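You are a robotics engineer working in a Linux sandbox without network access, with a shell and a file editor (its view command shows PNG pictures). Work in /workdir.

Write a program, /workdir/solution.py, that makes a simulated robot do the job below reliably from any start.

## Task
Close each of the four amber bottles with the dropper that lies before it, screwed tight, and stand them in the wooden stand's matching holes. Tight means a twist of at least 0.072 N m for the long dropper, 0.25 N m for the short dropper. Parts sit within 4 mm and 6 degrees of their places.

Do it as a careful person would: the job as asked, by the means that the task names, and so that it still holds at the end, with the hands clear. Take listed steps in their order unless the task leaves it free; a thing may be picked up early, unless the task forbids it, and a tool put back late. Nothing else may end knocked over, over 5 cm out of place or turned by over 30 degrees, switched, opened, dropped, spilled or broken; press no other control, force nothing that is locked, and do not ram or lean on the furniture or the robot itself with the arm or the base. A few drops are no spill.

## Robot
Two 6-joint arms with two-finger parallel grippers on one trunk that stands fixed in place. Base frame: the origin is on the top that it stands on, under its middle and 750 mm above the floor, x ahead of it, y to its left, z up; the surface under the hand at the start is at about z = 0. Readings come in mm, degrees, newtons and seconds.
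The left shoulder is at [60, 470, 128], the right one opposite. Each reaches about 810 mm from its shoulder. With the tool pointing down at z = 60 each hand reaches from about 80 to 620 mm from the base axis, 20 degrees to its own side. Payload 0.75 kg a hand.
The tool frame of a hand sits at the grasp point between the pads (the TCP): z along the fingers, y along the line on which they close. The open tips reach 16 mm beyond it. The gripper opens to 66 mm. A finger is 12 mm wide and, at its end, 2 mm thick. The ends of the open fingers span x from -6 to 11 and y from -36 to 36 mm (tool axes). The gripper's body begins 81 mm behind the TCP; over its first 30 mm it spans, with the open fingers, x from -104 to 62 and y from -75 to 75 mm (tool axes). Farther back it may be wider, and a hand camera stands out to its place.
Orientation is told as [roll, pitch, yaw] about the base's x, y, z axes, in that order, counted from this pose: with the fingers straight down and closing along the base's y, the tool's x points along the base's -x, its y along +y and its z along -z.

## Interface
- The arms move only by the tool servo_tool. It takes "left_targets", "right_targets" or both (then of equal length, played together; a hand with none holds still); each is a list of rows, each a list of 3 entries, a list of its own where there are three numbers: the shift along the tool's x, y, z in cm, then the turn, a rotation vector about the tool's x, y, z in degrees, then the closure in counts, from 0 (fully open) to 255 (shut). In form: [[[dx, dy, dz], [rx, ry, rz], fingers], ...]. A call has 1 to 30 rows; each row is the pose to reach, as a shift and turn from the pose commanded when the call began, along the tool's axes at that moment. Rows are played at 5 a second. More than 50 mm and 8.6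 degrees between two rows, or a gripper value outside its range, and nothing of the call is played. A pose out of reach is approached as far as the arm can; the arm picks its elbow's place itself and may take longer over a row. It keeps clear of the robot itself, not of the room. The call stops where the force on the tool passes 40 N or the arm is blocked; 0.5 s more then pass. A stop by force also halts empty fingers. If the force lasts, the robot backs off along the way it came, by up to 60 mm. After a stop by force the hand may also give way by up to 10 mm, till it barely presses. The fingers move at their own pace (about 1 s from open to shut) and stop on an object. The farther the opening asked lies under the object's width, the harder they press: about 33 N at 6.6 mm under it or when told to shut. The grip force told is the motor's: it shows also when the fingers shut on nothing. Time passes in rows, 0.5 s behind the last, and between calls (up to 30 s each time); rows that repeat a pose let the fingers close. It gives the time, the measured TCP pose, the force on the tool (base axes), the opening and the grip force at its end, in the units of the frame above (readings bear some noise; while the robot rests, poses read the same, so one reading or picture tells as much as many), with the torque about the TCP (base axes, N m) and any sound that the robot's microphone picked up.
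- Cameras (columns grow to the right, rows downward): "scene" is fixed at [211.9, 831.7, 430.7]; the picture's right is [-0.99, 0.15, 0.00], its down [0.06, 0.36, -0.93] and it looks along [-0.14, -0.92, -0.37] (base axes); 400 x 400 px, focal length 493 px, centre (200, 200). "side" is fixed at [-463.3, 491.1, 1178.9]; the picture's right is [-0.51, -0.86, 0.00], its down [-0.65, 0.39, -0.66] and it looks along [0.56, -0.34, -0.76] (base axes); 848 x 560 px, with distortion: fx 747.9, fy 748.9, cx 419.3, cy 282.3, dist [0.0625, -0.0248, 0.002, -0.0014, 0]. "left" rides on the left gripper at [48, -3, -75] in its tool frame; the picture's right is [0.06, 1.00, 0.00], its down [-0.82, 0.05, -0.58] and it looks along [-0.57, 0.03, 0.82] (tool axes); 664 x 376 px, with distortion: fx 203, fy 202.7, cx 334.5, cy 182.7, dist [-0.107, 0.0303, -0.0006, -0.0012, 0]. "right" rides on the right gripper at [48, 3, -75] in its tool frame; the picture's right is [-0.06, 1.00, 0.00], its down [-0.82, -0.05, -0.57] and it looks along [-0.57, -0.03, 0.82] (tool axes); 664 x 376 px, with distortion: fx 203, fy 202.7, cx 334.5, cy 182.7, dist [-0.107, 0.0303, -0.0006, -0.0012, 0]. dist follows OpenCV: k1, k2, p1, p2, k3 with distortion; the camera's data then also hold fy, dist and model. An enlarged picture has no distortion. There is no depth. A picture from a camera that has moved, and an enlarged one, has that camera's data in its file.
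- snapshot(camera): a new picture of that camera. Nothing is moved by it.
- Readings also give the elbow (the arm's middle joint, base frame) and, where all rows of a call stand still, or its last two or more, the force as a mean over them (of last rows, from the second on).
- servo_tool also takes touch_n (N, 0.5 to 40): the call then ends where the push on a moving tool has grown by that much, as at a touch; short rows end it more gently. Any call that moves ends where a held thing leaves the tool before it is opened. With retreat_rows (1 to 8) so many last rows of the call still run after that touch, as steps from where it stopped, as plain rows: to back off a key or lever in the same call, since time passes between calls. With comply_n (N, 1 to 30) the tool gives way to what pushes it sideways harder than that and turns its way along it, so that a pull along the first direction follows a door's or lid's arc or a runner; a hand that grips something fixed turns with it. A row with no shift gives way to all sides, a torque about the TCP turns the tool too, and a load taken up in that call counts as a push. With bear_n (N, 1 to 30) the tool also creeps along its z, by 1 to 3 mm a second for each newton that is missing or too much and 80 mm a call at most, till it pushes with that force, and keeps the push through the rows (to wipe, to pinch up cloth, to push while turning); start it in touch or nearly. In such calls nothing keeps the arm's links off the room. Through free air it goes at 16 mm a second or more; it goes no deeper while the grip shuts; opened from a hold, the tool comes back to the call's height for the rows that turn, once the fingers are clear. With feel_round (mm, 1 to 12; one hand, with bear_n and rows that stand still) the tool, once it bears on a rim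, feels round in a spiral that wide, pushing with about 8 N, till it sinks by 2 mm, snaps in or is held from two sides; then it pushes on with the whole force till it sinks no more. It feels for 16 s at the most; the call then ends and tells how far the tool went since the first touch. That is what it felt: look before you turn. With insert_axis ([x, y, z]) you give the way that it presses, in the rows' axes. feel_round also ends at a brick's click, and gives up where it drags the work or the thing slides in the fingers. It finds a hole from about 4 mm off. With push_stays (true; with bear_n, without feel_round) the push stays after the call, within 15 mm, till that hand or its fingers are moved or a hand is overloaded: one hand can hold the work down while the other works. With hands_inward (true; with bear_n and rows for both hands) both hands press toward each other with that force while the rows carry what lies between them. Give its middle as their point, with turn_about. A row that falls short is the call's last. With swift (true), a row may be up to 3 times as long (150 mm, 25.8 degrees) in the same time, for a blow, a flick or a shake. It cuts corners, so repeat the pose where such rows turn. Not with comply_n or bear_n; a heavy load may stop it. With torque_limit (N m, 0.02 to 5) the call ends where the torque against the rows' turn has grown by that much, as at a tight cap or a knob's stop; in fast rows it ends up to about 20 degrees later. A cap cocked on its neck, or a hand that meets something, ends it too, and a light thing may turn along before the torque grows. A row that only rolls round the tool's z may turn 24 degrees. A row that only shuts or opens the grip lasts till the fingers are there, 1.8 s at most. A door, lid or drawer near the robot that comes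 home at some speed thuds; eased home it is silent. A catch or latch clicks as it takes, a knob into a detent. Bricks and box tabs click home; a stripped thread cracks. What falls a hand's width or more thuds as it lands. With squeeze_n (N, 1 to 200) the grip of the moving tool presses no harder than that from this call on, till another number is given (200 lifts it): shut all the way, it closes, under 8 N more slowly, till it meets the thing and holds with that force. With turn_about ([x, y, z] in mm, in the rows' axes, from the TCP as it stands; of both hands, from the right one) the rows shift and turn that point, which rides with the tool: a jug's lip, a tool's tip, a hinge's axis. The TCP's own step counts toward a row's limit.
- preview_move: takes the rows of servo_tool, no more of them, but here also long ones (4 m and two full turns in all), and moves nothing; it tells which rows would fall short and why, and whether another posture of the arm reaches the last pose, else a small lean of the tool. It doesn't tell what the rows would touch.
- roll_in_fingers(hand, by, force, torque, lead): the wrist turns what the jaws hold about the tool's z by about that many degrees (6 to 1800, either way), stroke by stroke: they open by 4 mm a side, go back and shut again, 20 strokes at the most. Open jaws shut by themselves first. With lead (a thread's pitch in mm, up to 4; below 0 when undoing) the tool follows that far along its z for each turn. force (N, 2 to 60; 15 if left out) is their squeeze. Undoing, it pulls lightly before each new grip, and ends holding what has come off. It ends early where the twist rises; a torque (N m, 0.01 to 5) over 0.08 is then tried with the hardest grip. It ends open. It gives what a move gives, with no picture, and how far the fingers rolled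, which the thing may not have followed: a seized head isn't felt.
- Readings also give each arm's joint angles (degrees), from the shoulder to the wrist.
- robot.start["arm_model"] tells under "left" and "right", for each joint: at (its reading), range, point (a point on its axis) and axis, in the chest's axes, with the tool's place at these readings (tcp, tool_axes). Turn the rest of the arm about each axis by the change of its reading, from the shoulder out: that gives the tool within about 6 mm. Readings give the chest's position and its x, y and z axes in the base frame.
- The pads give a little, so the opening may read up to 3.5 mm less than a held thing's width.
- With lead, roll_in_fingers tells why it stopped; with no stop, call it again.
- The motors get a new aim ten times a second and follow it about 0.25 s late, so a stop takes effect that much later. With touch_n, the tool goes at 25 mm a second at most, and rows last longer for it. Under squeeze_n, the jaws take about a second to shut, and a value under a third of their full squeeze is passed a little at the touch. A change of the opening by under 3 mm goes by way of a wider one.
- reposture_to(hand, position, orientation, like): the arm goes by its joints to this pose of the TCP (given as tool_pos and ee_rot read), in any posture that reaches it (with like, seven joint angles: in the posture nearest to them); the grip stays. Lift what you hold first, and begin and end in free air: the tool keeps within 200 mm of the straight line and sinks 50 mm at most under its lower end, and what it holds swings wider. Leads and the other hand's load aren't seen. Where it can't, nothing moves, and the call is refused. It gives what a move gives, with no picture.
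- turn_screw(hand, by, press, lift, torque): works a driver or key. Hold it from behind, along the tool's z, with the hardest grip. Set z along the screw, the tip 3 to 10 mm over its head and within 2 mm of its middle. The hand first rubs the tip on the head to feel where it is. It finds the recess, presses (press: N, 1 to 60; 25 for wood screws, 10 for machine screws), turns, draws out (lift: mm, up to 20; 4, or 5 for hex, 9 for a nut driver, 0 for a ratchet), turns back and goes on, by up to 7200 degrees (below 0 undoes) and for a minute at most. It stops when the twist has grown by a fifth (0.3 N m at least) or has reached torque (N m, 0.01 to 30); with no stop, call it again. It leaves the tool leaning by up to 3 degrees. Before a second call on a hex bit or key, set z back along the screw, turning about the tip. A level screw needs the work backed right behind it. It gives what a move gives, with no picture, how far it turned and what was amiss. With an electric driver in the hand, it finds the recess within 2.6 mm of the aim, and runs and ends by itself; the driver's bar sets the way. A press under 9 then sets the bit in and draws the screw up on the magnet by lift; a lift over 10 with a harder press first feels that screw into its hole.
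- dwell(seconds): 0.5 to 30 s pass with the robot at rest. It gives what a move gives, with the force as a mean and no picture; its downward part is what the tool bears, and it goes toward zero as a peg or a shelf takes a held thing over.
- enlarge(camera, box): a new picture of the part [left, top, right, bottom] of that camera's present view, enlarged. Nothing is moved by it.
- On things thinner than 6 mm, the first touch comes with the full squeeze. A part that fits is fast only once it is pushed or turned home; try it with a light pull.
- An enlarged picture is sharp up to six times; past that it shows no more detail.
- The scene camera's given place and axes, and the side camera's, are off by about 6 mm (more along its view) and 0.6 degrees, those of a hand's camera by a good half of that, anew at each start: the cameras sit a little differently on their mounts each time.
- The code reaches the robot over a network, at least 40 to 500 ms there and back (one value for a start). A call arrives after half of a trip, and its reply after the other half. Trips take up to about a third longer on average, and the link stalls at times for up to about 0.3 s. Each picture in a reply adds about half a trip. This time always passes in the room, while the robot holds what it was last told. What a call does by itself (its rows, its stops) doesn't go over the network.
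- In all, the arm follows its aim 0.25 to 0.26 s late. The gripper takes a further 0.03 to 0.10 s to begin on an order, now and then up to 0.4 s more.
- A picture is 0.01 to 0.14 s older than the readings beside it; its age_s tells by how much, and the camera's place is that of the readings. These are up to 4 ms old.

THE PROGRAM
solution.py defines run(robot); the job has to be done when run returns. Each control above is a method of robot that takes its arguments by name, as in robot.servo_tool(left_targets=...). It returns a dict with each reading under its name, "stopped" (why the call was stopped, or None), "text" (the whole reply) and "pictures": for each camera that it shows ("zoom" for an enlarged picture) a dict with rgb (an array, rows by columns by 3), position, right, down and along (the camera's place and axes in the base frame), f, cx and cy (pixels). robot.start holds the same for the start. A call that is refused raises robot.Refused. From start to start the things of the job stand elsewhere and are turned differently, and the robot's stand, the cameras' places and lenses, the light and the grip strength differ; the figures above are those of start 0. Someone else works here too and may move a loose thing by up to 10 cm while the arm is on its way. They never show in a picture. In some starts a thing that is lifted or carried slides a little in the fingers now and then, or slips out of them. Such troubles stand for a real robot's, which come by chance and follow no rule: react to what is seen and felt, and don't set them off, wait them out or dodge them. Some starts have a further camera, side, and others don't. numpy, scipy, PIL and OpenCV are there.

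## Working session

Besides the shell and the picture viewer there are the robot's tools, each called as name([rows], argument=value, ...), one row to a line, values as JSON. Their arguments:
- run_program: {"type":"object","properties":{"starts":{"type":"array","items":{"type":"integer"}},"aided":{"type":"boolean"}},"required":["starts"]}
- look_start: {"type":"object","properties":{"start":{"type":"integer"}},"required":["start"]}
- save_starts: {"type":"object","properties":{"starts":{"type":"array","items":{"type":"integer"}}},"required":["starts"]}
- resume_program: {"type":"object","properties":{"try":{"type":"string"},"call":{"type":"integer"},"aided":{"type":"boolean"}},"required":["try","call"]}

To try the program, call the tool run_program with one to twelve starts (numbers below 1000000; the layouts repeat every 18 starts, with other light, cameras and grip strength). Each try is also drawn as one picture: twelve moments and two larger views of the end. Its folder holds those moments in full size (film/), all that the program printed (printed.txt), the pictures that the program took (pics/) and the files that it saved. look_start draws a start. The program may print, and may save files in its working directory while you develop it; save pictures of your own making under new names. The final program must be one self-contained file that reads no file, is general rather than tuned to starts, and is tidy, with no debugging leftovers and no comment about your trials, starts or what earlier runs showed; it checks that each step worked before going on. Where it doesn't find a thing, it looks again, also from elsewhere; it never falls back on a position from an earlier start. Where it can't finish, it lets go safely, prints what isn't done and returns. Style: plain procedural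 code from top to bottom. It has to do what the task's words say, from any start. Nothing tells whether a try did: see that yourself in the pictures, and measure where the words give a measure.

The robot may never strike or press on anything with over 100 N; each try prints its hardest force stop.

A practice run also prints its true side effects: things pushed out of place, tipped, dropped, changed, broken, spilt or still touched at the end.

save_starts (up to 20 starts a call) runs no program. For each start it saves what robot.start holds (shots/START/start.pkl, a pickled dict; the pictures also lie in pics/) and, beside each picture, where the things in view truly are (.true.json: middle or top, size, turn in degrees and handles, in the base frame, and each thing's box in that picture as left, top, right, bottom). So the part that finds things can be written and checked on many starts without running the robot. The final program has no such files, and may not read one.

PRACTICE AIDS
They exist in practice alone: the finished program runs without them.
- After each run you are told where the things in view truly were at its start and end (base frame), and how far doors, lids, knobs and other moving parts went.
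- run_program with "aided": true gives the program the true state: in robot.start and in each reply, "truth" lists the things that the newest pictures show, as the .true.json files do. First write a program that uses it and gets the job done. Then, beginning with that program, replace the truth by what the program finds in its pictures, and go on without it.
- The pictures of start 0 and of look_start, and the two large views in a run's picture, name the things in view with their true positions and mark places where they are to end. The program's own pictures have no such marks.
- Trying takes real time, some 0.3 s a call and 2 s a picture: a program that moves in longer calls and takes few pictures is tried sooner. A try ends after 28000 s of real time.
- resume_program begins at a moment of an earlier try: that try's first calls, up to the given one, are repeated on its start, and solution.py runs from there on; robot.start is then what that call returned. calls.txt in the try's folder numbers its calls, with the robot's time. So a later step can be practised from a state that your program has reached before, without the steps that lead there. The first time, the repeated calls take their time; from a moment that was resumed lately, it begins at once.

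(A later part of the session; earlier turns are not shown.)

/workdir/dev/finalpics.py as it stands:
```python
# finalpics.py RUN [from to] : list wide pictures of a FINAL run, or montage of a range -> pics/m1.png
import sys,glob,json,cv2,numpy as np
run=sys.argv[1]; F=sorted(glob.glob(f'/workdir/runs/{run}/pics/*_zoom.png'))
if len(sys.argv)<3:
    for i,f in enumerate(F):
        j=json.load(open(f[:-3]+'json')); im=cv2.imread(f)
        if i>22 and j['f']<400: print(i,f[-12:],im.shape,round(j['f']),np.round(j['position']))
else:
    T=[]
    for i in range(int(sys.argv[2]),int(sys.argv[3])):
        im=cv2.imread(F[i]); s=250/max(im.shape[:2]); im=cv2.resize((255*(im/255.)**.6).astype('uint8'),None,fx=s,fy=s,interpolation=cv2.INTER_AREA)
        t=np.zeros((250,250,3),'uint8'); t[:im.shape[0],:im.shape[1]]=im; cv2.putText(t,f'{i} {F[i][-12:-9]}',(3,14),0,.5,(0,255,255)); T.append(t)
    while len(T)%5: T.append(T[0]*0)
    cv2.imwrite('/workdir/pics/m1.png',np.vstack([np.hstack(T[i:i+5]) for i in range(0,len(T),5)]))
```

```bash
cd /workdir && mkdir -p pics && python3 - <<'EOF'
import cv2, numpy as np
T=[]
for s in range(400,412):
    im=cv2.imread(f'runs/022_start{s}/film.png')
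    t=cv2.resize(im[400:600,1020:1220],None,fx=2,fy=2,interpolation=cv2.INTER_CUBIC)
    t=(255*(t/255.)**.7).astype('uint8')
    cv2.putText(t,str(s),(5,390),0,.8,(0,255,255),2)
    T.append(t)
cv2.imwrite('pics/ends_022.png',np.vstack([np.hstack(T[i:i+4]) for i in range(0,12,4)]))
EOF
```

```text
(no output)
```

View /workdir/pics/ends_022.png

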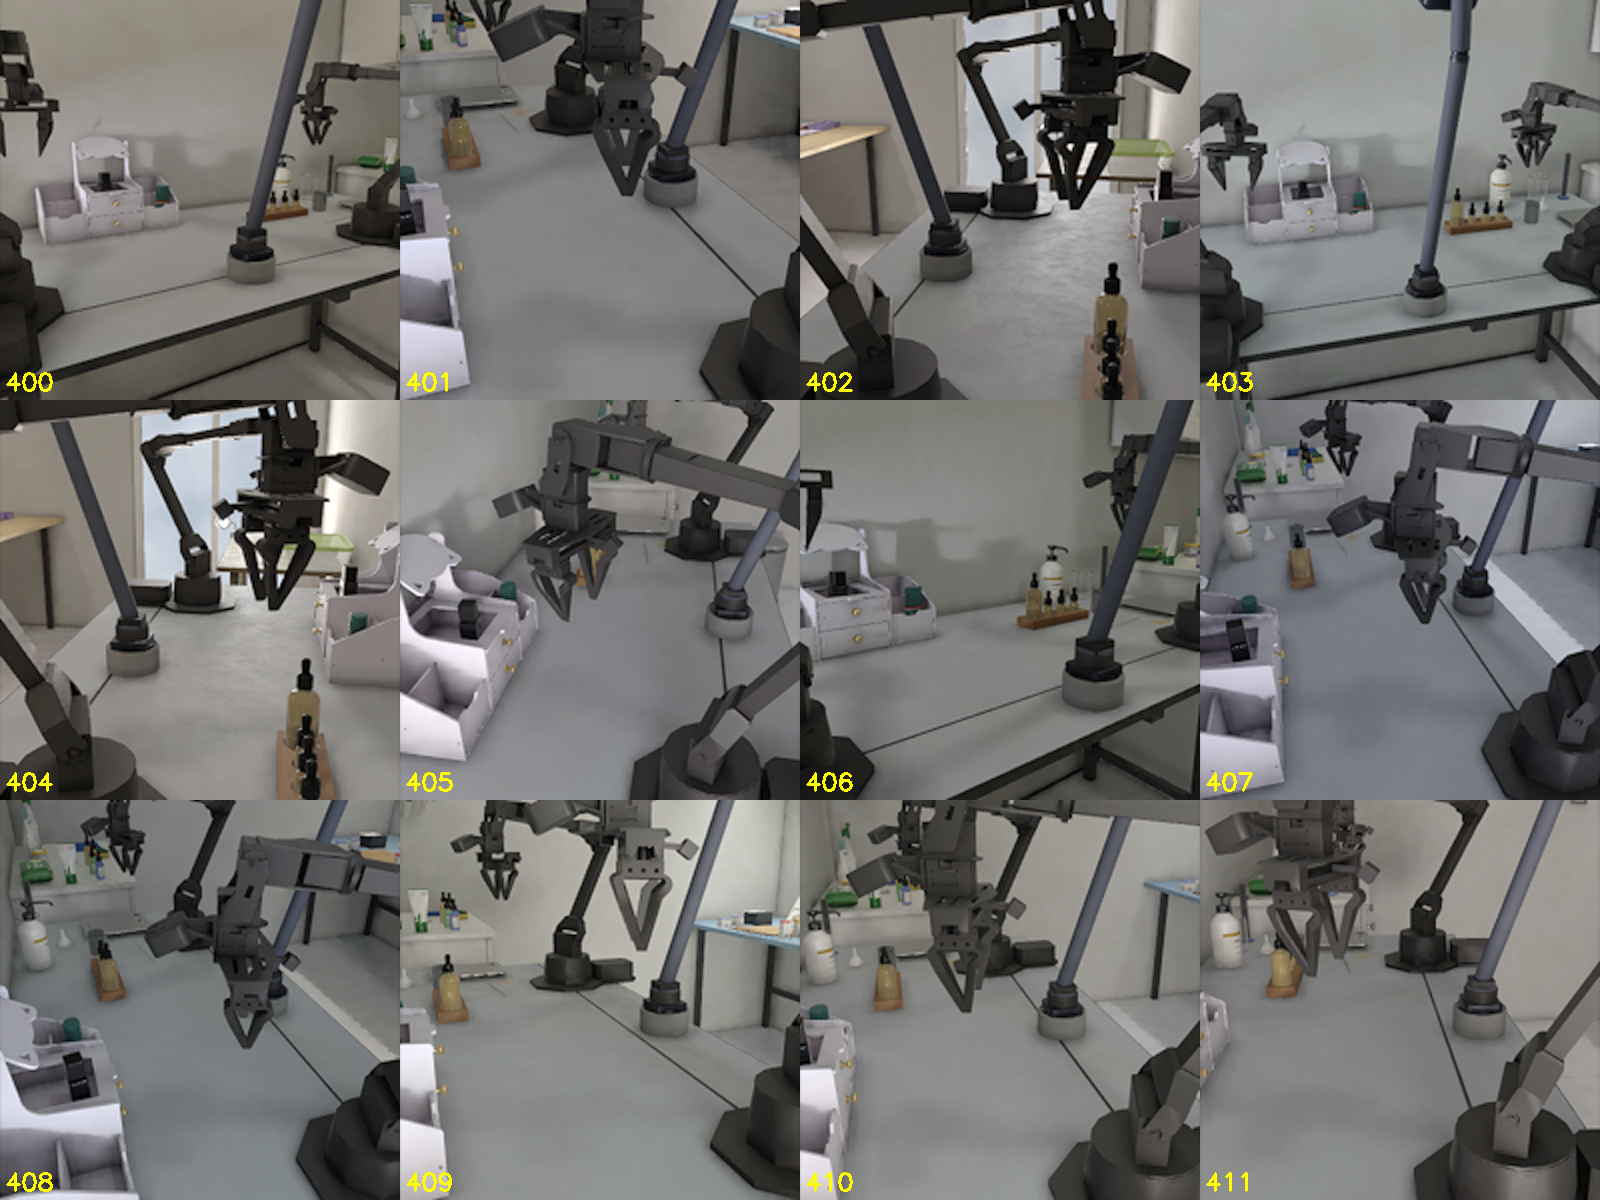

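run_program(starts=[412,413,414,415,416,417], aided=false)

```text
start 412: the program ran to its end; ended at 1208 s after 680 calls; force stops 0; side effects: none; picture: runs/023_start412/film.png
truly, at the start (base frame, mm): large dropper bottle middle [198.0, 280.0, 56.0], turned -141.0 degrees; slim dropper bottle middle [297.0, 55.0, 29.0], turned -173.0 degrees; squat dropper bottle middle [303.0, -120.0, 28.0], turned -140.0 degrees; squat dropper bottle middle [110.0, 38.0, 28.0], turned 25.0 degrees; long dropper middle [235.0, 379.0, 8.0], turned -74.0 degrees; short dropper middle [392.0, 241.0, 10.0], turned -128.0 degrees; short dropper middle [198.0, 48.0, 10.0], turned -86.0 degrees; short dropper middle [250.0, -22.0, 10.0], turned -74.0 degrees; deodorant cap middle [509.0, 58.0, 100.0], turned -94.0 degrees; roll-on deodorant middle [509.0, 58.0, 57.0], turned -94.0 degrees; perfume cap middle [513.0, 234.0, 159.0], turned -82.0 degrees; perfume bottle middle [513.0, 234.0, 111.0], turned -82.0 degrees; organiser lid middle [543.0, 218.0, 121.0], turned to -0.0 degrees (shut 0.0, open 67.0); swivel mirror middle [596.0, 219.0, 239.0], turned to 124.1 degrees (shut 0.0, open 180.0); organiser top drawer middle [546.0, 219.0, 80.0], slid to 0.0 (shut 0.0, open 140.0); wooden bottle stand middle [400.0, -310.0, 12.0], turned -90.0 degrees
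truly, at the end (base frame, mm): large dropper bottle middle [402.0, -234.0, 62.0], turned -155.0 degrees; slim dropper bottle middle [403.0, -286.0, 35.0], turned -179.0 degrees; squat dropper bottle middle [403.0, -387.0, 34.0], turned -108.0 degrees; squat dropper bottle middle [401.0, -337.0, 34.0], turned 45.0 degrees; long dropper middle [402.0, -234.0, 79.0], turned -67.0 degrees; short dropper middle [403.0, -286.0, 52.0], turned -48.0 degrees; short dropper middle [401.0, -337.0, 51.0], turned 142.0 degrees; short dropper middle [403.0, -387.0, 51.0], turned 134.0 degrees; glass stirring rod middle [265.0, -450.0, 3.0], turned -82.0 degrees; small beaker middle [400.0, -500.0, 34.0], turned -60.0 degrees; wooden bottle stand middle [402.0, -310.0, 12.0], turned -90.0 degrees; perfume cap middle [513.0, 234.0, 159.0], turned -82.0 degrees; oil pump middle [561.0, -470.0, 183.0], slid to -0.0 (shut 0.0, open 15.0); perfume bottle middle [513.0, 234.0, 111.0], turned -82.0 degrees; organiser lid middle [543.0, 218.0, 121.0], turned to -0.0 degrees (shut 0.0, open 67.0); kitchen scale middle [315.0, -690.0, 9.0], turned -90.0 degrees
truly, parts that move: organiser lid turns from 0 (shut) to 67 (open) degrees: -0 at the start, -0 to -0 on the way, -0 at the end; swivel mirror turns from 0 (shut) to 180 (open) degrees: 124.1 at the start, 124.1 to 124.1 on the way, 124.1 at the end; organiser top drawer slides from 0 (shut) to 140 (open) mm: 0 at the start, 0 to 0 on the way, 0 at the end; oil pump slides from 0 (shut) to 15 (open) mm: -0 at the start, -0 to -0 on the way, -0 at the end; organiser bottom drawer slides from 0 (shut) to 140 (open) mm: 0 at the start, 0 to 0 on the way, 0 at the end; kitchen scale tare button slides from 0 (shut) to 2 (open) mm: -0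 at the start, -0 to -0 on the way, -0 at the end

start 413: the program ran to its end; ended at 1182 s after 696 calls; force stops 0; side effects: none; picture: runs/023_start413/film.png
truly, at the start (base frame, mm): large dropper bottle middle [421.0, 425.0, 56.0], turned -7.0 degrees; slim dropper bottle middle [207.0, 220.0, 29.0], turned -132.0 degrees; squat dropper bottle middle [88.0, -46.0, 28.0], turned 63.0 degrees; squat dropper bottle middle [311.0, -41.0, 28.0], turned -4.0 degrees; long dropper middle [298.0, 366.0, 8.0], turned -112.0 degrees; short dropper middle [307.0, 201.0, 10.0], turned -132.0 degrees; short dropper middle [161.0, 55.0, 10.0], turned -82.0 degrees; short dropper middle [262.0, 36.0, 10.0], turned -134.0 degrees; perfume cap middle [463.0, 184.0, 159.0], turned -82.0 degrees; deodorant cap middle [459.0, 8.0, 100.0], turned -94.0 degrees; perfume bottle middle [463.0, 184.0, 111.0], turned -82.0 degrees; organiser lid middle [493.0, 168.0, 121.0], turned to -0.0 degrees (shut 0.0, open 67.0); roll-on deodorant middle [459.0, 8.0, 57.0], turned -94.0 degrees; swivel mirror middle [546.0, 169.0, 239.0], turned to 124.1 degrees (shut 0.0, open 180.0); organiser top drawer middle [496.0, 169.0, 80.0], slid to 0.0 (shut 0.0, open 140.0); make-up organiser middle [505.0, 168.0, 129.0], turned -90.0 degrees
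truly, at the end (base frame, mm): large dropper bottle middle [349.0, -287.0, 62.0], turned -60.0 degrees; slim dropper bottle middle [349.0, -339.0, 35.0], turned -130.0 degrees; squat dropper bottle middle [350.0, -389.0, 34.0], turned 39.0 degrees; squat dropper bottle middle [348.0, -438.0, 34.0], turned 28.0 degrees; long dropper middle [349.0, -287.0, 79.0], turned -54.0 degrees; short dropper middle [349.0, -339.0, 52.0], turned -42.0 degrees; short dropper middle [350.0, -389.0, 52.0], turned 142.0 degrees; short dropper middle [348.0, -438.0, 51.0], turned 132.0 degrees; wooden bottle stand middle [349.0, -361.0, 12.0], turned -90.0 degrees; glass stirring rod middle [215.0, -500.0, 3.0], turned -82.0 degrees; small beaker middle [350.0, -550.0, 34.0], turned -60.0 degrees; oil pump middle [511.0, -520.0, 183.0], slid to -0.0 (shut 0.0, open 15.0); perfume cap middle [463.0, 184.0, 159.0], turned -82.0 degrees; perfume bottle middle [463.0, 184.0, 111.0], turned -82.0 degrees; jojoba pump bottle middle [525.0, -520.0, 80.0], turned -90.0 degrees; organiser lid middle [493.0, 168.0, 121.0], turned to -0.0 degrees (shut 0.0, open 67.0)
truly, parts that move: organiser lid turns from 0 (shut) to 67 (open) degrees: -0 at the start, -0 to -0 on the way, -0 at the end; swivel mirror turns from 0 (shut) to 180 (open) degrees: 124.1 at the start, 124.1 to 124.1 on the way, 124.1 at the end; organiser top drawer slides from 0 (shut) to 140 (open) mm: 0 at the start, 0 to 0 on the way, 0 at the end; oil pump slides from 0 (shut) to 15 (open) mm: -0 at the start, -0 to -0 on the way, -0 at the end; organiser bottom drawer slides from 0 (shut) to 140 (open) mm: 0 at the start, 0 to 0 on the way, 0 at the end

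start 414: the program ran to its end; ended at 1108 s after 679 calls; force stops 0; side effects: none; picture: runs/023_start414/film.png
truly, at the start (base frame, mm): large dropper bottle middle [65.0, 204.0, 56.0], turned -177.0 degrees; slim dropper bottle middle [284.0, 280.0, 29.0], turned -142.0 degrees; squat dropper bottle middle [217.0, 357.0, 28.0], turned -135.0 degrees; squat dropper bottle middle [132.0, 9.0, 28.0], turned 111.0 degrees; long dropper middle [172.0, 251.0, 8.0], turned -80.0 degrees; short dropper middle [193.0, 118.0, 10.0], turned -137.0 degrees; short dropper middle [294.0, 105.0, 10.0], turned -108.0 degrees; short dropper middle [183.0, -111.0, 10.0], turned -111.0 degrees; oil pump middle [512.0, -520.0, 183.0], slid to -0.0 (shut 0.0, open 15.0); jojoba pump bottle middle [525.0, -520.0, 80.0], turned -90.0 degrees; small beaker middle [350.0, -550.0, 34.0], turned -60.0 degrees; wooden bottle stand middle [350.0, -360.0, 12.0], turned -90.0 degrees; small funnel middle [448.0, -653.0, 25.0], turned -50.0 degrees; glass stirring rod middle [215.0, -500.0, 3.0], turned -82.0 degrees; large beaker middle [540.0, -685.0, 48.0], turned 110.0 degrees; perfume cap middle [463.0, 184.0, 159.0], turned -82.0 degrees
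truly, at the end (base frame, mm): large dropper bottle middle [350.0, -284.0, 62.0], turned -131.0 degrees; slim dropper bottle middle [350.0, -337.0, 35.0], turned -41.0 degrees; squat dropper bottle middle [350.0, -388.0, 34.0], turned -146.0 degrees; squat dropper bottle middle [352.0, -436.0, 34.0], turned 113.0 degrees; long dropper middle [350.0, -284.0, 79.0], turned -32.0 degrees; short dropper middle [350.0, -337.0, 52.0], turned -25.0 degrees; short dropper middle [350.0, -388.0, 51.0], turned -50.0 degrees; short dropper middle [352.0, -436.0, 51.0], turned 129.0 degrees; wooden bottle stand middle [350.0, -360.0, 12.0], turned -90.0 degrees; glass stirring rod middle [215.0, -500.0, 3.0], turned -82.0 degrees; small beaker middle [350.0, -550.0, 34.0], turned -60.0 degrees; oil pump middle [512.0, -520.0, 183.0], slid to -0.0 (shut 0.0, open 15.0); perfume cap middle [463.0, 184.0, 159.0], turned -82.0 degrees; perfume bottle middle [463.0, 184.0, 111.0], turned -82.0 degrees; jojoba pump bottle middle [525.0, -520.0, 80.0], turned -90.0 degrees; organiser lid middle [493.0, 168.0, 121.0], turned to -0.0 degrees (shut 0.0, open 67.0)
truly, parts that move: oil pump slides from 0 (shut) to 15 (open) mm: -0 at the start, -0 to -0 on the way, -0 at the end; organiser lid turns from 0 (shut) to 67 (open) degrees: -0 at the start, -0 to -0 on the way, -0 at the end; swivel mirror turns from 0 (shut) to 180 (open) degrees: 124.1 at the start, 124.1 to 124.1 on the way, 124.1 at the end; organiser top drawer slides from 0 (shut) to 140 (open) mm: 0 at the start, 0 to 0 on the way, 0 at the end; organiser bottom drawer slides from 0 (shut) to 140 (open) mm: 0 at the start, 0 to 0 on the way, 0 at the end

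start 415: the program ran to its end; ended at 1473 s after 768 calls; force stops 0; side effects: none; picture: runs/023_start415/film.png
truly, at the start (base frame, mm): large dropper bottle middle [98.0, 310.0, 56.0], turned -158.0 degrees; slim dropper bottle middle [266.0, 245.0, 29.0], turned 87.0 degrees; squat dropper bottle middle [406.0, 10.0, 28.0], turned 168.0 degrees; squat dropper bottle middle [245.0, -72.0, 28.0], turned 147.0 degrees; long dropper middle [220.0, 323.0, 8.0], turned -116.0 degrees; short dropper middle [380.0, 272.0, 10.0], turned -136.0 degrees; short dropper middle [362.0, 186.0, 10.0], turned -106.0 degrees; short dropper middle [284.0, -4.0, 10.0], turned -105.0 degrees; oil pump middle [562.0, -420.0, 183.0], slid to -0.0 (shut 0.0, open 15.0); small beaker middle [400.0, -450.0, 34.0], turned -60.0 degrees; small funnel middle [498.0, -553.0, 25.0], turned -50.0 degrees; jojoba pump bottle middle [575.0, -420.0, 80.0], turned -90.0 degrees; glass stirring rod middle [265.0, -400.0, 3.0], turned -82.0 degrees; perfume cap middle [513.0, 284.0, 159.0], turned -82.0 degrees; kitchen scale middle [315.0, -640.0, 9.0], turned -90.0 degrees; large beaker middle [590.0, -585.0, 48.0], turned 110.0 degrees
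truly, at the end (base frame, mm): large dropper bottle middle [400.0, -184.0, 62.0], turned -144.0 degrees; slim dropper bottle middle [401.0, -236.0, 35.0], turned 64.0 degrees; squat dropper bottle middle [400.0, -285.0, 34.0], turned 137.0 degrees; squat dropper bottle middle [399.0, -336.0, 34.0], turned 171.0 degrees; long dropper middle [400.0, -184.0, 79.0], turned -55.0 degrees; short dropper middle [401.0, -236.0, 52.0], turned -56.0 degrees; short dropper middle [400.0, -285.0, 51.0], turned -65.0 degrees; short dropper middle [399.0, -336.0, 51.0], turned 128.0 degrees; glass stirring rod middle [265.0, -400.0, 3.0], turned -82.0 degrees; small beaker middle [400.0, -450.0, 34.0], turned -60.0 degrees; perfume cap middle [513.0, 284.0, 159.0], turned -82.0 degrees; wooden bottle stand middle [400.0, -259.0, 12.0], turned -90.0 degrees; oil pump middle [562.0, -420.0, 183.0], slid to -0.0 (shut 0.0, open 15.0); perfume bottle middle [513.0, 284.0, 111.0], turned -82.0 degrees; organiser lid middle [543.0, 268.0, 121.0], turned to -0.0 degrees (shut 0.0, open 67.0); kitchen scale middle [315.0, -640.0, 9.0], turned -90.0 degrees
truly, parts that move: oil pump slides from 0 (shut) to 15 (open) mm: -0 at the start, -0 to -0 on the way, -0 at the end; organiser lid turns from 0 (shut) to 67 (open) degrees: -0 at the start, -0 to -0 on the way, -0 at the end; swivel mirror turns from 0 (shut) to 180 (open) degrees: 124.1 at the start, 124.1 to 124.1 on the way, 124.1 at the end; organiser top drawer slides from 0 (shut) to 140 (open) mm: 0 at the start, 0 to 0 on the way, 0 at the end; organiser bottom drawer slides from 0 (shut) to 140 (open) mm: 0 at the start, 0 to 0 on the way, 0 at the end; kitchen scale tare button slides from 0 (shut) to 2 (open) mm: -0 at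 the start, -0 to -0 on the way, -0 at the end

start 416: the program ran to its end; ended at 1381 s after 729 calls; force stops 0; side effects: none; picture: runs/023_start416/film.png
truly, at the start (base frame, mm): large dropper bottle middle [186.0, 357.0, 56.0], turned -68.0 degrees; slim dropper bottle middle [332.0, 443.0, 29.0], turned 111.0 degrees; squat dropper bottle middle [177.0, -15.0, 28.0], turned -178.0 degrees; squat dropper bottle middle [385.0, -140.0, 28.0], turned -145.0 degrees; long dropper middle [280.0, 299.0, 8.0], turned -85.0 degrees; short dropper middle [305.0, 228.0, 10.0], turned -127.0 degrees; short dropper middle [253.0, 114.0, 10.0], turned -106.0 degrees; short dropper middle [341.0, -64.0, 10.0], turned -127.0 degrees; deodorant cap middle [459.0, 8.0, 100.0], turned -94.0 degrees; roll-on deodorant middle [459.0, 8.0, 57.0], turned -94.0 degrees; perfume cap middle [463.0, 184.0, 159.0], turned -82.0 degrees; swivel mirror middle [546.0, 169.0, 239.0], turned to 124.1 degrees (shut 0.0, open 180.0); perfume bottle middle [463.0, 184.0, 111.0], turned -82.0 degrees; organiser lid middle [493.0, 168.0, 121.0], turned to -0.0 degrees (shut 0.0, open 67.0); organiser top drawer middle [496.0, 169.0, 80.0], slid to 0.0 (shut 0.0, open 140.0); make-up organiser middle [505.0, 168.0, 129.0], turned -90.0 degrees
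truly, at the end (base frame, mm): large dropper bottle middle [352.0, -284.0, 62.0], turned -69.0 degrees; slim dropper bottle middle [352.0, -337.0, 35.0], turned -158.0 degrees; squat dropper bottle middle [352.0, -386.0, 34.0], turned -160.0 degrees; squat dropper bottle middle [352.0, -436.0, 34.0], turned -60.0 degrees; long dropper middle [352.0, -284.0, 79.0], turned -41.0 degrees; short dropper middle [352.0, -337.0, 52.0], turned -36.0 degrees; short dropper middle [352.0, -386.0, 51.0], turned -49.0 degrees; short dropper middle [352.0, -436.0, 51.0], turned 121.0 degrees; wooden bottle stand middle [352.0, -359.0, 12.0], turned -90.0 degrees; glass stirring rod middle [215.0, -500.0, 3.0], turned -82.0 degrees; small beaker middle [350.0, -550.0, 34.0], turned -60.0 degrees; oil pump middle [511.0, -520.0, 183.0], slid to -0.0 (shut 0.0, open 15.0); perfume cap middle [463.0, 184.0, 159.0], turned -82.0 degrees; perfume bottle middle [463.0, 184.0, 111.0], turned -82.0 degrees; jojoba pump bottle middle [525.0, -520.0, 80.0], turned -90.0 degrees; organiser lid middle [493.0, 168.0, 121.0], turned to -0.0 degrees (shut 0.0, open 67.0)
truly, parts that move: swivel mirror turns from 0 (shut) to 180 (open) degrees: 124.1 at the start, 124.1 to 124.1 on the way, 124.1 at the end; organiser lid turns from 0 (shut) to 67 (open) degrees: -0 at the start, -0 to -0 on the way, -0 at the end; organiser top drawer slides from 0 (shut) to 140 (open) mm: 0 at the start, 0 to 0 on the way, 0 at the end; oil pump slides from 0 (shut) to 15 (open) mm: -0 at the start, -0 to -0 on the way, -0 at the end; organiser bottom drawer slides from 0 (shut) to 140 (open) mm: 0 at the start, 0 to 0 on the way, 0 at the end

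start 417: the program ran to its end; ended at 809 s after 428 calls; force stops 6, the hardest at 50 N; side effects: bottle large/cap is still touched; bottle slim is still touched; picture: runs/023_start417/film.png
truly, at the start (base frame, mm): large dropper bottle middle [279.0, 344.0, 56.0], turned 165.0 degrees; slim dropper bottle middle [272.0, 188.0, 29.0], turned 80.0 degrees; squat dropper bottle middle [272.0, 111.0, 28.0], turned 48.0 degrees; squat dropper bottle middle [228.0, -56.0, 28.0], turned -111.0 degrees; long dropper middle [221.0, 271.0, 8.0], turned -101.0 degrees; short dropper middle [366.0, 243.0, 10.0], turned -104.0 degrees; short dropper middle [235.0, 110.0, 10.0], turned -115.0 degrees; short dropper middle [284.0, -100.0, 10.0], turned -130.0 degrees; deodorant cap middle [509.0, 8.0, 100.0], turned -94.0 degrees; roll-on deodorant middle [509.0, 8.0, 57.0], turned -94.0 degrees; perfume cap middle [513.0, 184.0, 159.0], turned -82.0 degrees; perfume bottle middle [513.0, 184.0, 111.0], turned -82.0 degrees; organiser lid middle [543.0, 168.0, 121.0], turned to -0.0 degrees (shut 0.0, open 67.0); swivel mirror middle [596.0, 169.0, 239.0], turned to 124.1 degrees (shut 0.0, open 180.0); organiser top drawer middle [546.0, 169.0, 80.0], slid to 0.0 (shut 0.0, open 140.0); organiser bottom drawer middle [545.0, 169.0, 23.0], slid to 0.0 (shut 0.0, open 140.0)
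truly, at the end (base frame, mm): large dropper bottle middle [400.0, -283.0, 62.0], turned 133.0 degrees; slim dropper bottle middle [254.0, -312.0, 230.0], turned 127.0 degrees; squat dropper bottle middle [272.0, 112.0, 28.0], turned 48.0 degrees; squat dropper bottle middle [228.0, -56.0, 28.0], turned -111.0 degrees; long dropper middle [196.0, 20.0, 67.0], turned -87.0 degrees; short dropper middle [366.0, 243.0, 10.0], turned -104.0 degrees; short dropper middle [400.0, -283.0, 106.0], turned -46.0 degrees; short dropper middle [284.0, -100.0, 10.0], turned -130.0 degrees; wooden bottle stand middle [400.0, -359.0, 12.0], turned -90.0 degrees; glass stirring rod middle [265.0, -500.0, 3.0], turned -82.0 degrees; roll-on deodorant middle [509.0, 8.0, 57.0], turned -94.0 degrees; small beaker middle [400.0, -550.0, 34.0], turned -60.0 degrees; deodorant cap middle [509.0, 8.0, 100.0], turned -94.0 degrees; oil pump middle [561.0, -520.0, 183.0], slid to -0.0 (shut 0.0, open 15.0); perfume bottle middle [513.0, 184.0, 111.0], turned -82.0 degrees; perfume cap middle [513.0, 184.0, 159.0], turned -82.0 degrees
truly, parts that move: organiser lid turns from 0 (shut) to 67 (open) degrees: -0 at the start, -0 to -0 on the way, -0 at the end; swivel mirror turns from 0 (shut) to 180 (open) degrees: 124.1 at the start, 124.1 to 124.1 on the way, 124.1 at the end; organiser top drawer slides from 0 (shut) to 140 (open) mm: 0 at the start, 0 to 0 on the way, 0 at the end; organiser bottom drawer slides from 0 (shut) to 140 (open) mm: 0 at the start, 0 to 0 on the way, 0 at the end; oil pump slides from 0 (shut) to 15 (open) mm: -0 at the start, -0 to -0 on the way, -0 at the end
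Trouble: the stem has met the lip.
Trouble: the stem does not line up with the neck.
Trouble: the stem has met the lip.
Trouble: the right arm was stopped.
Trouble: the stem does not line up with the neck.
Not done: the slim bottle is not closed and in its hole.
Trouble: the left arm was stopped.
Trouble: the left arm was stopped.
Trouble: the left arm was stopped.
Trouble: the left arm was stopped.
Trouble: the left arm was stopped.
Not done: the remaining bottles, since a hand could not put its load down.
```

```bash
cd /workdir; mkdir -p keep && cp -r runs/023_start417 keep/ && ls runs/023_start417/pics | wc -l && ls runs/023_start417/pics | head -80 | tr '\n' ' ' && python3 dev/finalpics.py 023_start417 22 42
```

```text
200
000_left.json 000_left.png 000_right.json 000_right.png 000_scene.json 000_scene.png 000_side.json 000_side.png 005_zoom.json 005_zoom.png 008_zoom.json 008_zoom.png 010_zoom.json 010_zoom.png 011_zoom.json 011_zoom.png 014_zoom.json 014_zoom.png 017_zoom.json 017_zoom.png 021_zoom.json 021_zoom.png 022_zoom.json 022_zoom.png 025_zoom.json 025_zoom.png 026_zoom.json 026_zoom.png 028_zoom.json 028_zoom.png 033_zoom.json 033_zoom.png 036_zoom.json 036_zoom.png 038_zoom.json 038_zoom.png 039_zoom.json 039_zoom.png 042_zoom.json 042_zoom.png 045_zoom.json 045_zoom.png 049_zoom.json 049_zoom.png 050_zoom.json 050_zoom.png 053_zoom.json 053_zoom.png 054_zoom.json 054_zoom.png 056_zoom.json 056_zoom.png 062_zoom.json 062_zoom.png 064_zoom.json 064_zoom.png 065_zoom.json 065_zoom.png 068_zoom.json 068_zoom.png 069_zoom.json 069_zoom.png 071_zoom.json 071_zoom.png 074_zoom.json 074_zoom.png 075_zoom.json 075_zoom.png 077_zoom.json 077_zoom.png 081_zoom.json 081_zoom.png 084_zoom.json 084_zoom.png 085_zoom.json 085_zoom.png 089_zoom.json 089_zoom.png 090_zoom.json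 090_zoom.png 
```

View /workdir/runs/023_start417/film.png

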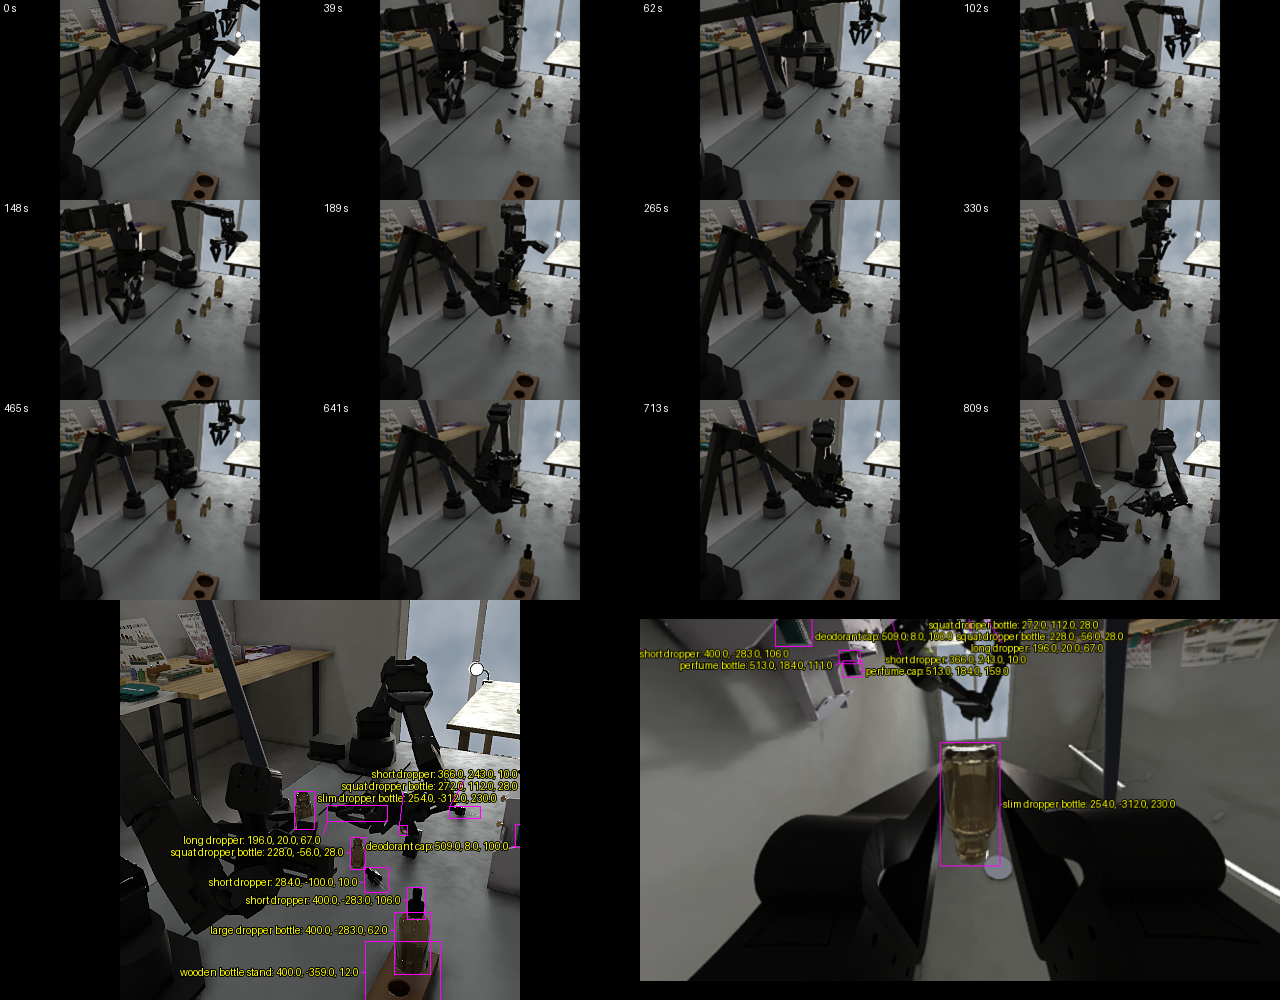

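View /workdir/pics/m1.png

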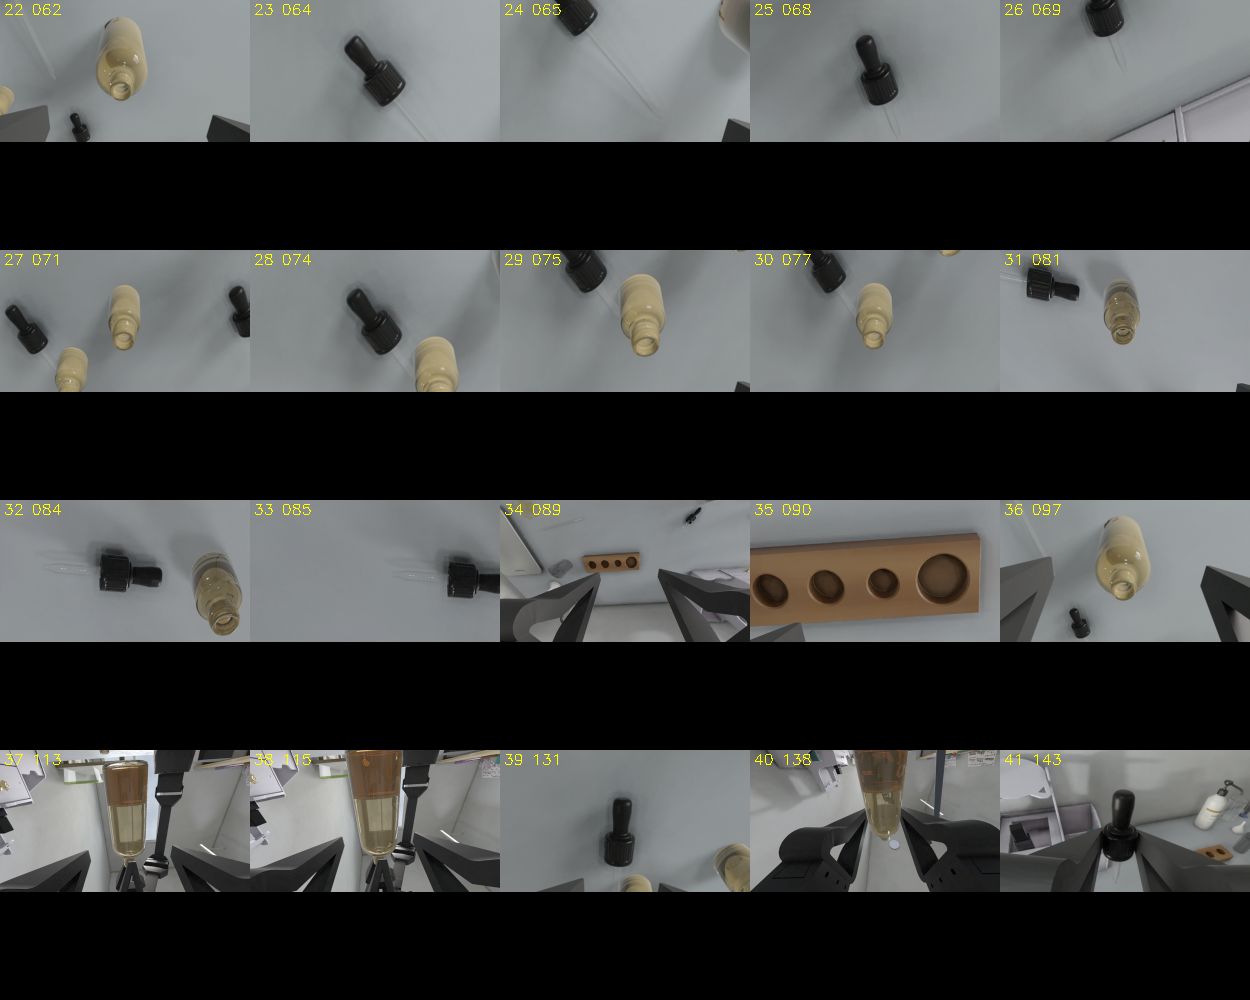

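```bash
cd /workdir && ls runs | wc -l; ls -la runs/021_start303 runs/019_start212; find runs -name 'log.pkl' | wc -l; du -sh runs shots 2>/dev/null; cat dev/wrap.py; cat dev/build.sh; grep -n "dbg" src/p3.py; grep -h "inspect" runs/021_start303/dbg.txt | head; nproc
```

```text
158
runs/019_start212:
total 25136
drwxr-xr-x   2 agent agent     4096 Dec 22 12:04 .
drwxr-xr-x 160 agent agent     4096 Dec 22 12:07 ..
-rw-r--r--   1 agent agent    21234 Jan  1  1970 calls.txt
-rw-r--r--   1 agent agent 24122349 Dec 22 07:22 cases.pkl
-rw-r--r--   1 agent agent    23999 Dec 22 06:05 dbg.txt
-rw-r--r--   1 agent agent  1008511 Jan  1  1970 film.png
-rw-r--r--   1 agent agent   454946 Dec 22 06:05 fits.pkl
-rw-r--r--   1 agent agent       47 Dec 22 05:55 printed.txt
-rw-r--r--   1 agent agent    81050 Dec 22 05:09 solution.py

runs/021_start303:
total 39304
drwxr-xr-x   2 agent agent     4096 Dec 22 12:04 .
drwxr-xr-x 160 agent agent     4096 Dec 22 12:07 ..
-rw-r--r--   1 agent agent    16410 Jan  1  1970 calls.txt
-rw-r--r--   1 agent agent    18601 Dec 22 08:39 dbg.txt
-rw-r--r--   1 agent agent   956070 Jan  1  1970 film.png
-rw-r--r--   1 agent agent   448825 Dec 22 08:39 fits.pkl
-rw-r--r--   1 agent agent 38706882 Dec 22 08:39 log.pkl
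-rw-r--r--   1 agent agent        0 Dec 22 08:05 printed.txt
-rw-r--r--   1 agent agent    81829 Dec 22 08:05 solution.py
92
4.1G	runs
82M	shots


# ======== DEV WRAPPER (not part of the final program) ========
import pickle as _pk, os as _os, json as _js, glob as _gl, time as _tm, traceback as _tb
class _Proxy:
    def __init__(s, robot, old=None, upto=0, folder=None):
        s._r = robot; s.Refused = getattr(robot, 'Refused', Exception); s.log = []; s.old = old; s.upto = upto
        s.start = old[0][2] if old else robot.start
        s.log.append(('start', {}, s.start))
    def __getattr__(s, name):
        def call(**kw):
            n = len(s.log)
            if s.old and n <= s.upto:
                if s.old[n][0] != name: raise SystemExit(f'replay mismatch at {n}: {s.old[n][0]} vs {name}')
                s.log.append(s.old[n]); r = dict(s.old[n][2])
                if 'pictures' in r: r['pictures'] = {k: dict(p, rgb=cv2.imdecode(p['rgb'], 1)) for k, p in r['pictures'].items()}
                return r
            if s._r is None: raise SystemExit('end of replay')
            r = getattr(s._r, name)(**kw)
            c = {k: v for k, v in r.items() if k != 'pictures'}
            if r.get('pictures'): c['pictures'] = {k: dict(p, rgb=cv2.imencode('.png', p['rgb'])[1]) for k, p in r['pictures'].items()}
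            s.log.append((name, kw, c))
            if name == 'servo_tool' and r['stopped']: dbg('STOP', r['stopped'][:150])
            for l in r['text'].split('\n'):
                if 'sound' in l or 'heard' in l: dbg('SOUND', l[:150])
            _watch(r)
            return r
        return call
_D = dict(file=None, t0=_tm.time())
def dbg(*a, when=True):
    if not when: return
    p = _D['proxy']; clock = next((e[2]['clock'] for e in p.log[::-1] if 'clock' in e[2]), 0)
    with np.printoptions(precision=1, suppress=True, linewidth=200):
        print(f'[{len(p.log)-1} {clock:.0f}s]', *[round(x, 2) if isinstance(x, float) else x for x in a], file=_D['file'], flush=True)
def truth(word):
    p = _D['proxy']
    for e in p.log[::-1]:
        if e[2].get('truth') is not None: return [t for t in e[2]['truth'] if word in t['name']]
    return []
_fit0 = fit_shape
def fit_shape(view, kind, *a, **k):
    pose, share = _fit0(view, kind, *a, **k)
    pts = contour(kind, (inv(pose) @ view.pose)[:3, 3])[0]
    _D.setdefault('fits', []).append((view.n, kind, pixels(view, carry(pose, pts)), share))
    return pose, share
_look0 = look
def look(arm, box):
    v = _look0(arm, box); v.n = len(_D['proxy'].log) - 1; return v
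def view_of(n):
    p = _D['proxy']; name, kw, r = p.old[n]; pic = dict(r['pictures']['zoom']); pic['rgb'] = cv2.imdecode(pic['rgb'], 1)
    keep = world.robot; world.robot = SimpleNamespace(enlarge=lambda **k: dict(pictures=dict(zoom=pic)))
    v = _look0(world.arms[kw['camera'] == 'right'], kw['box']); world.robot = keep; v.n = n; v.rgb = pic['rgb']; return v
def all_truth(word):
    p = _D['proxy']; return list({tuple(t['centre']): t for e in (p.old or p.log) for t in e[2].get('truth') or [] if word in t['name']}.values())
def check(thing, pose=None):
    pose = thing.pose if pose is None else pose; cap = thing.kind == 'cap'
    T = [t for t in truth('dropper') if ('bottle' in t['name']) != cap]
    if not T: return ''
    def mid(t): return carry(pose, ((39.6 - t['size'][2] / 2) if cap else t['size'][2] / 2) * Z)
    t = min(T, key=lambda t: norm(mid(t) - t['centre'])); e = mid(t) - t['centre']
    return f"<{t['name'][:5]} err {e.round(1)} tilt {angle_between(pose[:3, 2], Z):.1f}/{t['tilt']}" + (f" az {bearing(-pose[:3, 2]):.1f}/{(t['yaw'] + 270) % 360 - 180}>" if cap and t['tilt'] > 45 else '>')
def _lifted():
    T = [t for t in truth('dropper') if t['centre'][2] > 100]
    return next((t for t in T if 'bottle' in t['name']), None), next((t for t in T if 'bottle' not in t['name']), None)
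def true_gap():
    b, d = _lifted()
    if not b or not d: return '<none>'
    g = d['centre'][2] + d['size'][2] / 2 - 39.6 - b['centre'][2] - b['size'][2] / 2
    return f"<gap {g:.1f} xy {np.subtract(d['centre'], b['centre'])[:2]} tilt {d['tilt']}/{b['tilt']} yaw {(b['yaw'] - d['yaw']) % 360:.0f}>"
def true_foot(bottle, hole):
    S = truth('stand'); T = truth('dropper bottle')
    if not S or not T: return '<none>'
    f = np.array(S[0]['centre']) * [1, 1, 0] - turn(S[0]['yaw'] * Z)[:, 0] * HOLES[hole][1] + HOLE_FLOOR * Z
    t = min(T, key=lambda t: norm((t['centre'] - f)[:2]))
    return f"<foot {t['centre'] - f - t['size'][2] / 2 * Z} tilt {t['tilt']}>"
def _watch(r):
    old = _D.setdefault('at', {})
    for t in r.get('truth') or []:
        if 'dropper' in t['name'] or 'stand' in t['name']:
            key = (t['name'], t['size'][2]); near = old.setdefault(key, [])
            if t['centre'][2] < t['size'][2] / 2 + 2 and (t['centre'][2] < 16 or 'bottle' in t['name']) and all(norm(np.subtract(t['centre'], c)) > 8 for c in near):
                near.append(t['centre']); dbg('  T', t['name'], t['centre'], t['yaw'], t.get('tilt'), when=len(_D['proxy'].log) > 46)
_run0 = run
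def run(robot):
    old, upto = None, 0
    if _RESUME: old, upto = _pk.load(open(f'/workdir/runs/{_RESUME[0]}/log.pkl', 'rb')), _RESUME[1]
    _D['proxy'] = p = _Proxy(robot, old, upto); _D['file'] = open('dbg.txt', 'w') if robot else None
    try: _run0(p)
    except Exception: dbg(_tb.format_exc()); print(_tb.format_exc()[-600:])
    finally:
        if robot: _pk.dump(p.log, open('log.pkl', 'wb')); _pk.dump(_D.get('fits', []), open('fits.pkl', 'wb')); dbg('real', _tm.time() - _D['t0'])
#!/bin/bash
# build.sh [extra.py] ; RESUME="('run',n)" for resume ; FINAL=1 for the clean program
cd /workdir
if [ -n "$FINAL" ]; then cat src/p[0-9].py | grep -v '^ *dbg(' > solution.py; else
{ cat src/p[0-9].py $1; echo "_RESUME = ${RESUME:-None}"; cat dev/wrap.py; } > solution.py; fi
python3 -m py_compile solution.py
156:            dbg('stem', 1000 * thing.longish, 1000 * stem_contrast(view, thing.pose, 5, 25))
163:        dbg('slimmish', thing.slimmish)
164:    dbg('inspect', arm.name, family, place, middle_of(thing), share, check(thing))
234:                dbg('again', arm.name, thing.kind, blob.place, pose[:3, 2], share, check(thing, pose))
257:            dbg('stand', pose[:3, 3], bearing(pose[:3, 0]), length)
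[47 99s] inspect left large [215.5 494.3  55. ] [216.3 492.   55.3] 0.98 <large err [-5.7 -1.  -0.7] tilt 0.0/0>
[50 102s] inspect left cap [228.9 409.2   8.6] [231.2 406.9   9.4] 0.82 <long  err [-5.2 -0.1  0.6] tilt 88.8/85 az -14.5/-13.0>
[52 106s] inspect left small [246.7 264.8  25.6] [246.7 264.   28.9] 0.84 <squat err [-5.3 -0.   0.7] tilt 0.5/0>
[55 109s] inspect left cap [187.3 170.    7.6] [189.5 170.4   8.3] 0.96 <short err [-4.1 -0.2 -1.2] tilt 91.8/90 az 6.0/5.0>
[58 112s] inspect left cap [334.9 160.8   7.2] [335.1 161.1  10.6] 0.95 <short err [-5.5  1.5  0.3] tilt 88.7/90 az -16.3/-17.0>
[60 116s] inspect left small [144.2  63.4  26.3] [145.1  63.3  29.7] 0.78 <slim  err [-2.9  0.3  0.7] tilt 0.4/0>
[62 119s] inspect left small [284.3   7.6  24.9] [284.    6.8  28.5] 0.86 <squat err [-4.   1.8  0.2] tilt 0.2/0>
[65 121s] inspect left cap [348.9   0.8   7.4] [348.9   0.9  10.9] 0.99 <short err [-4.   2.3  0.3] tilt 87.4/90 az -31.0/-31.0>
2
```

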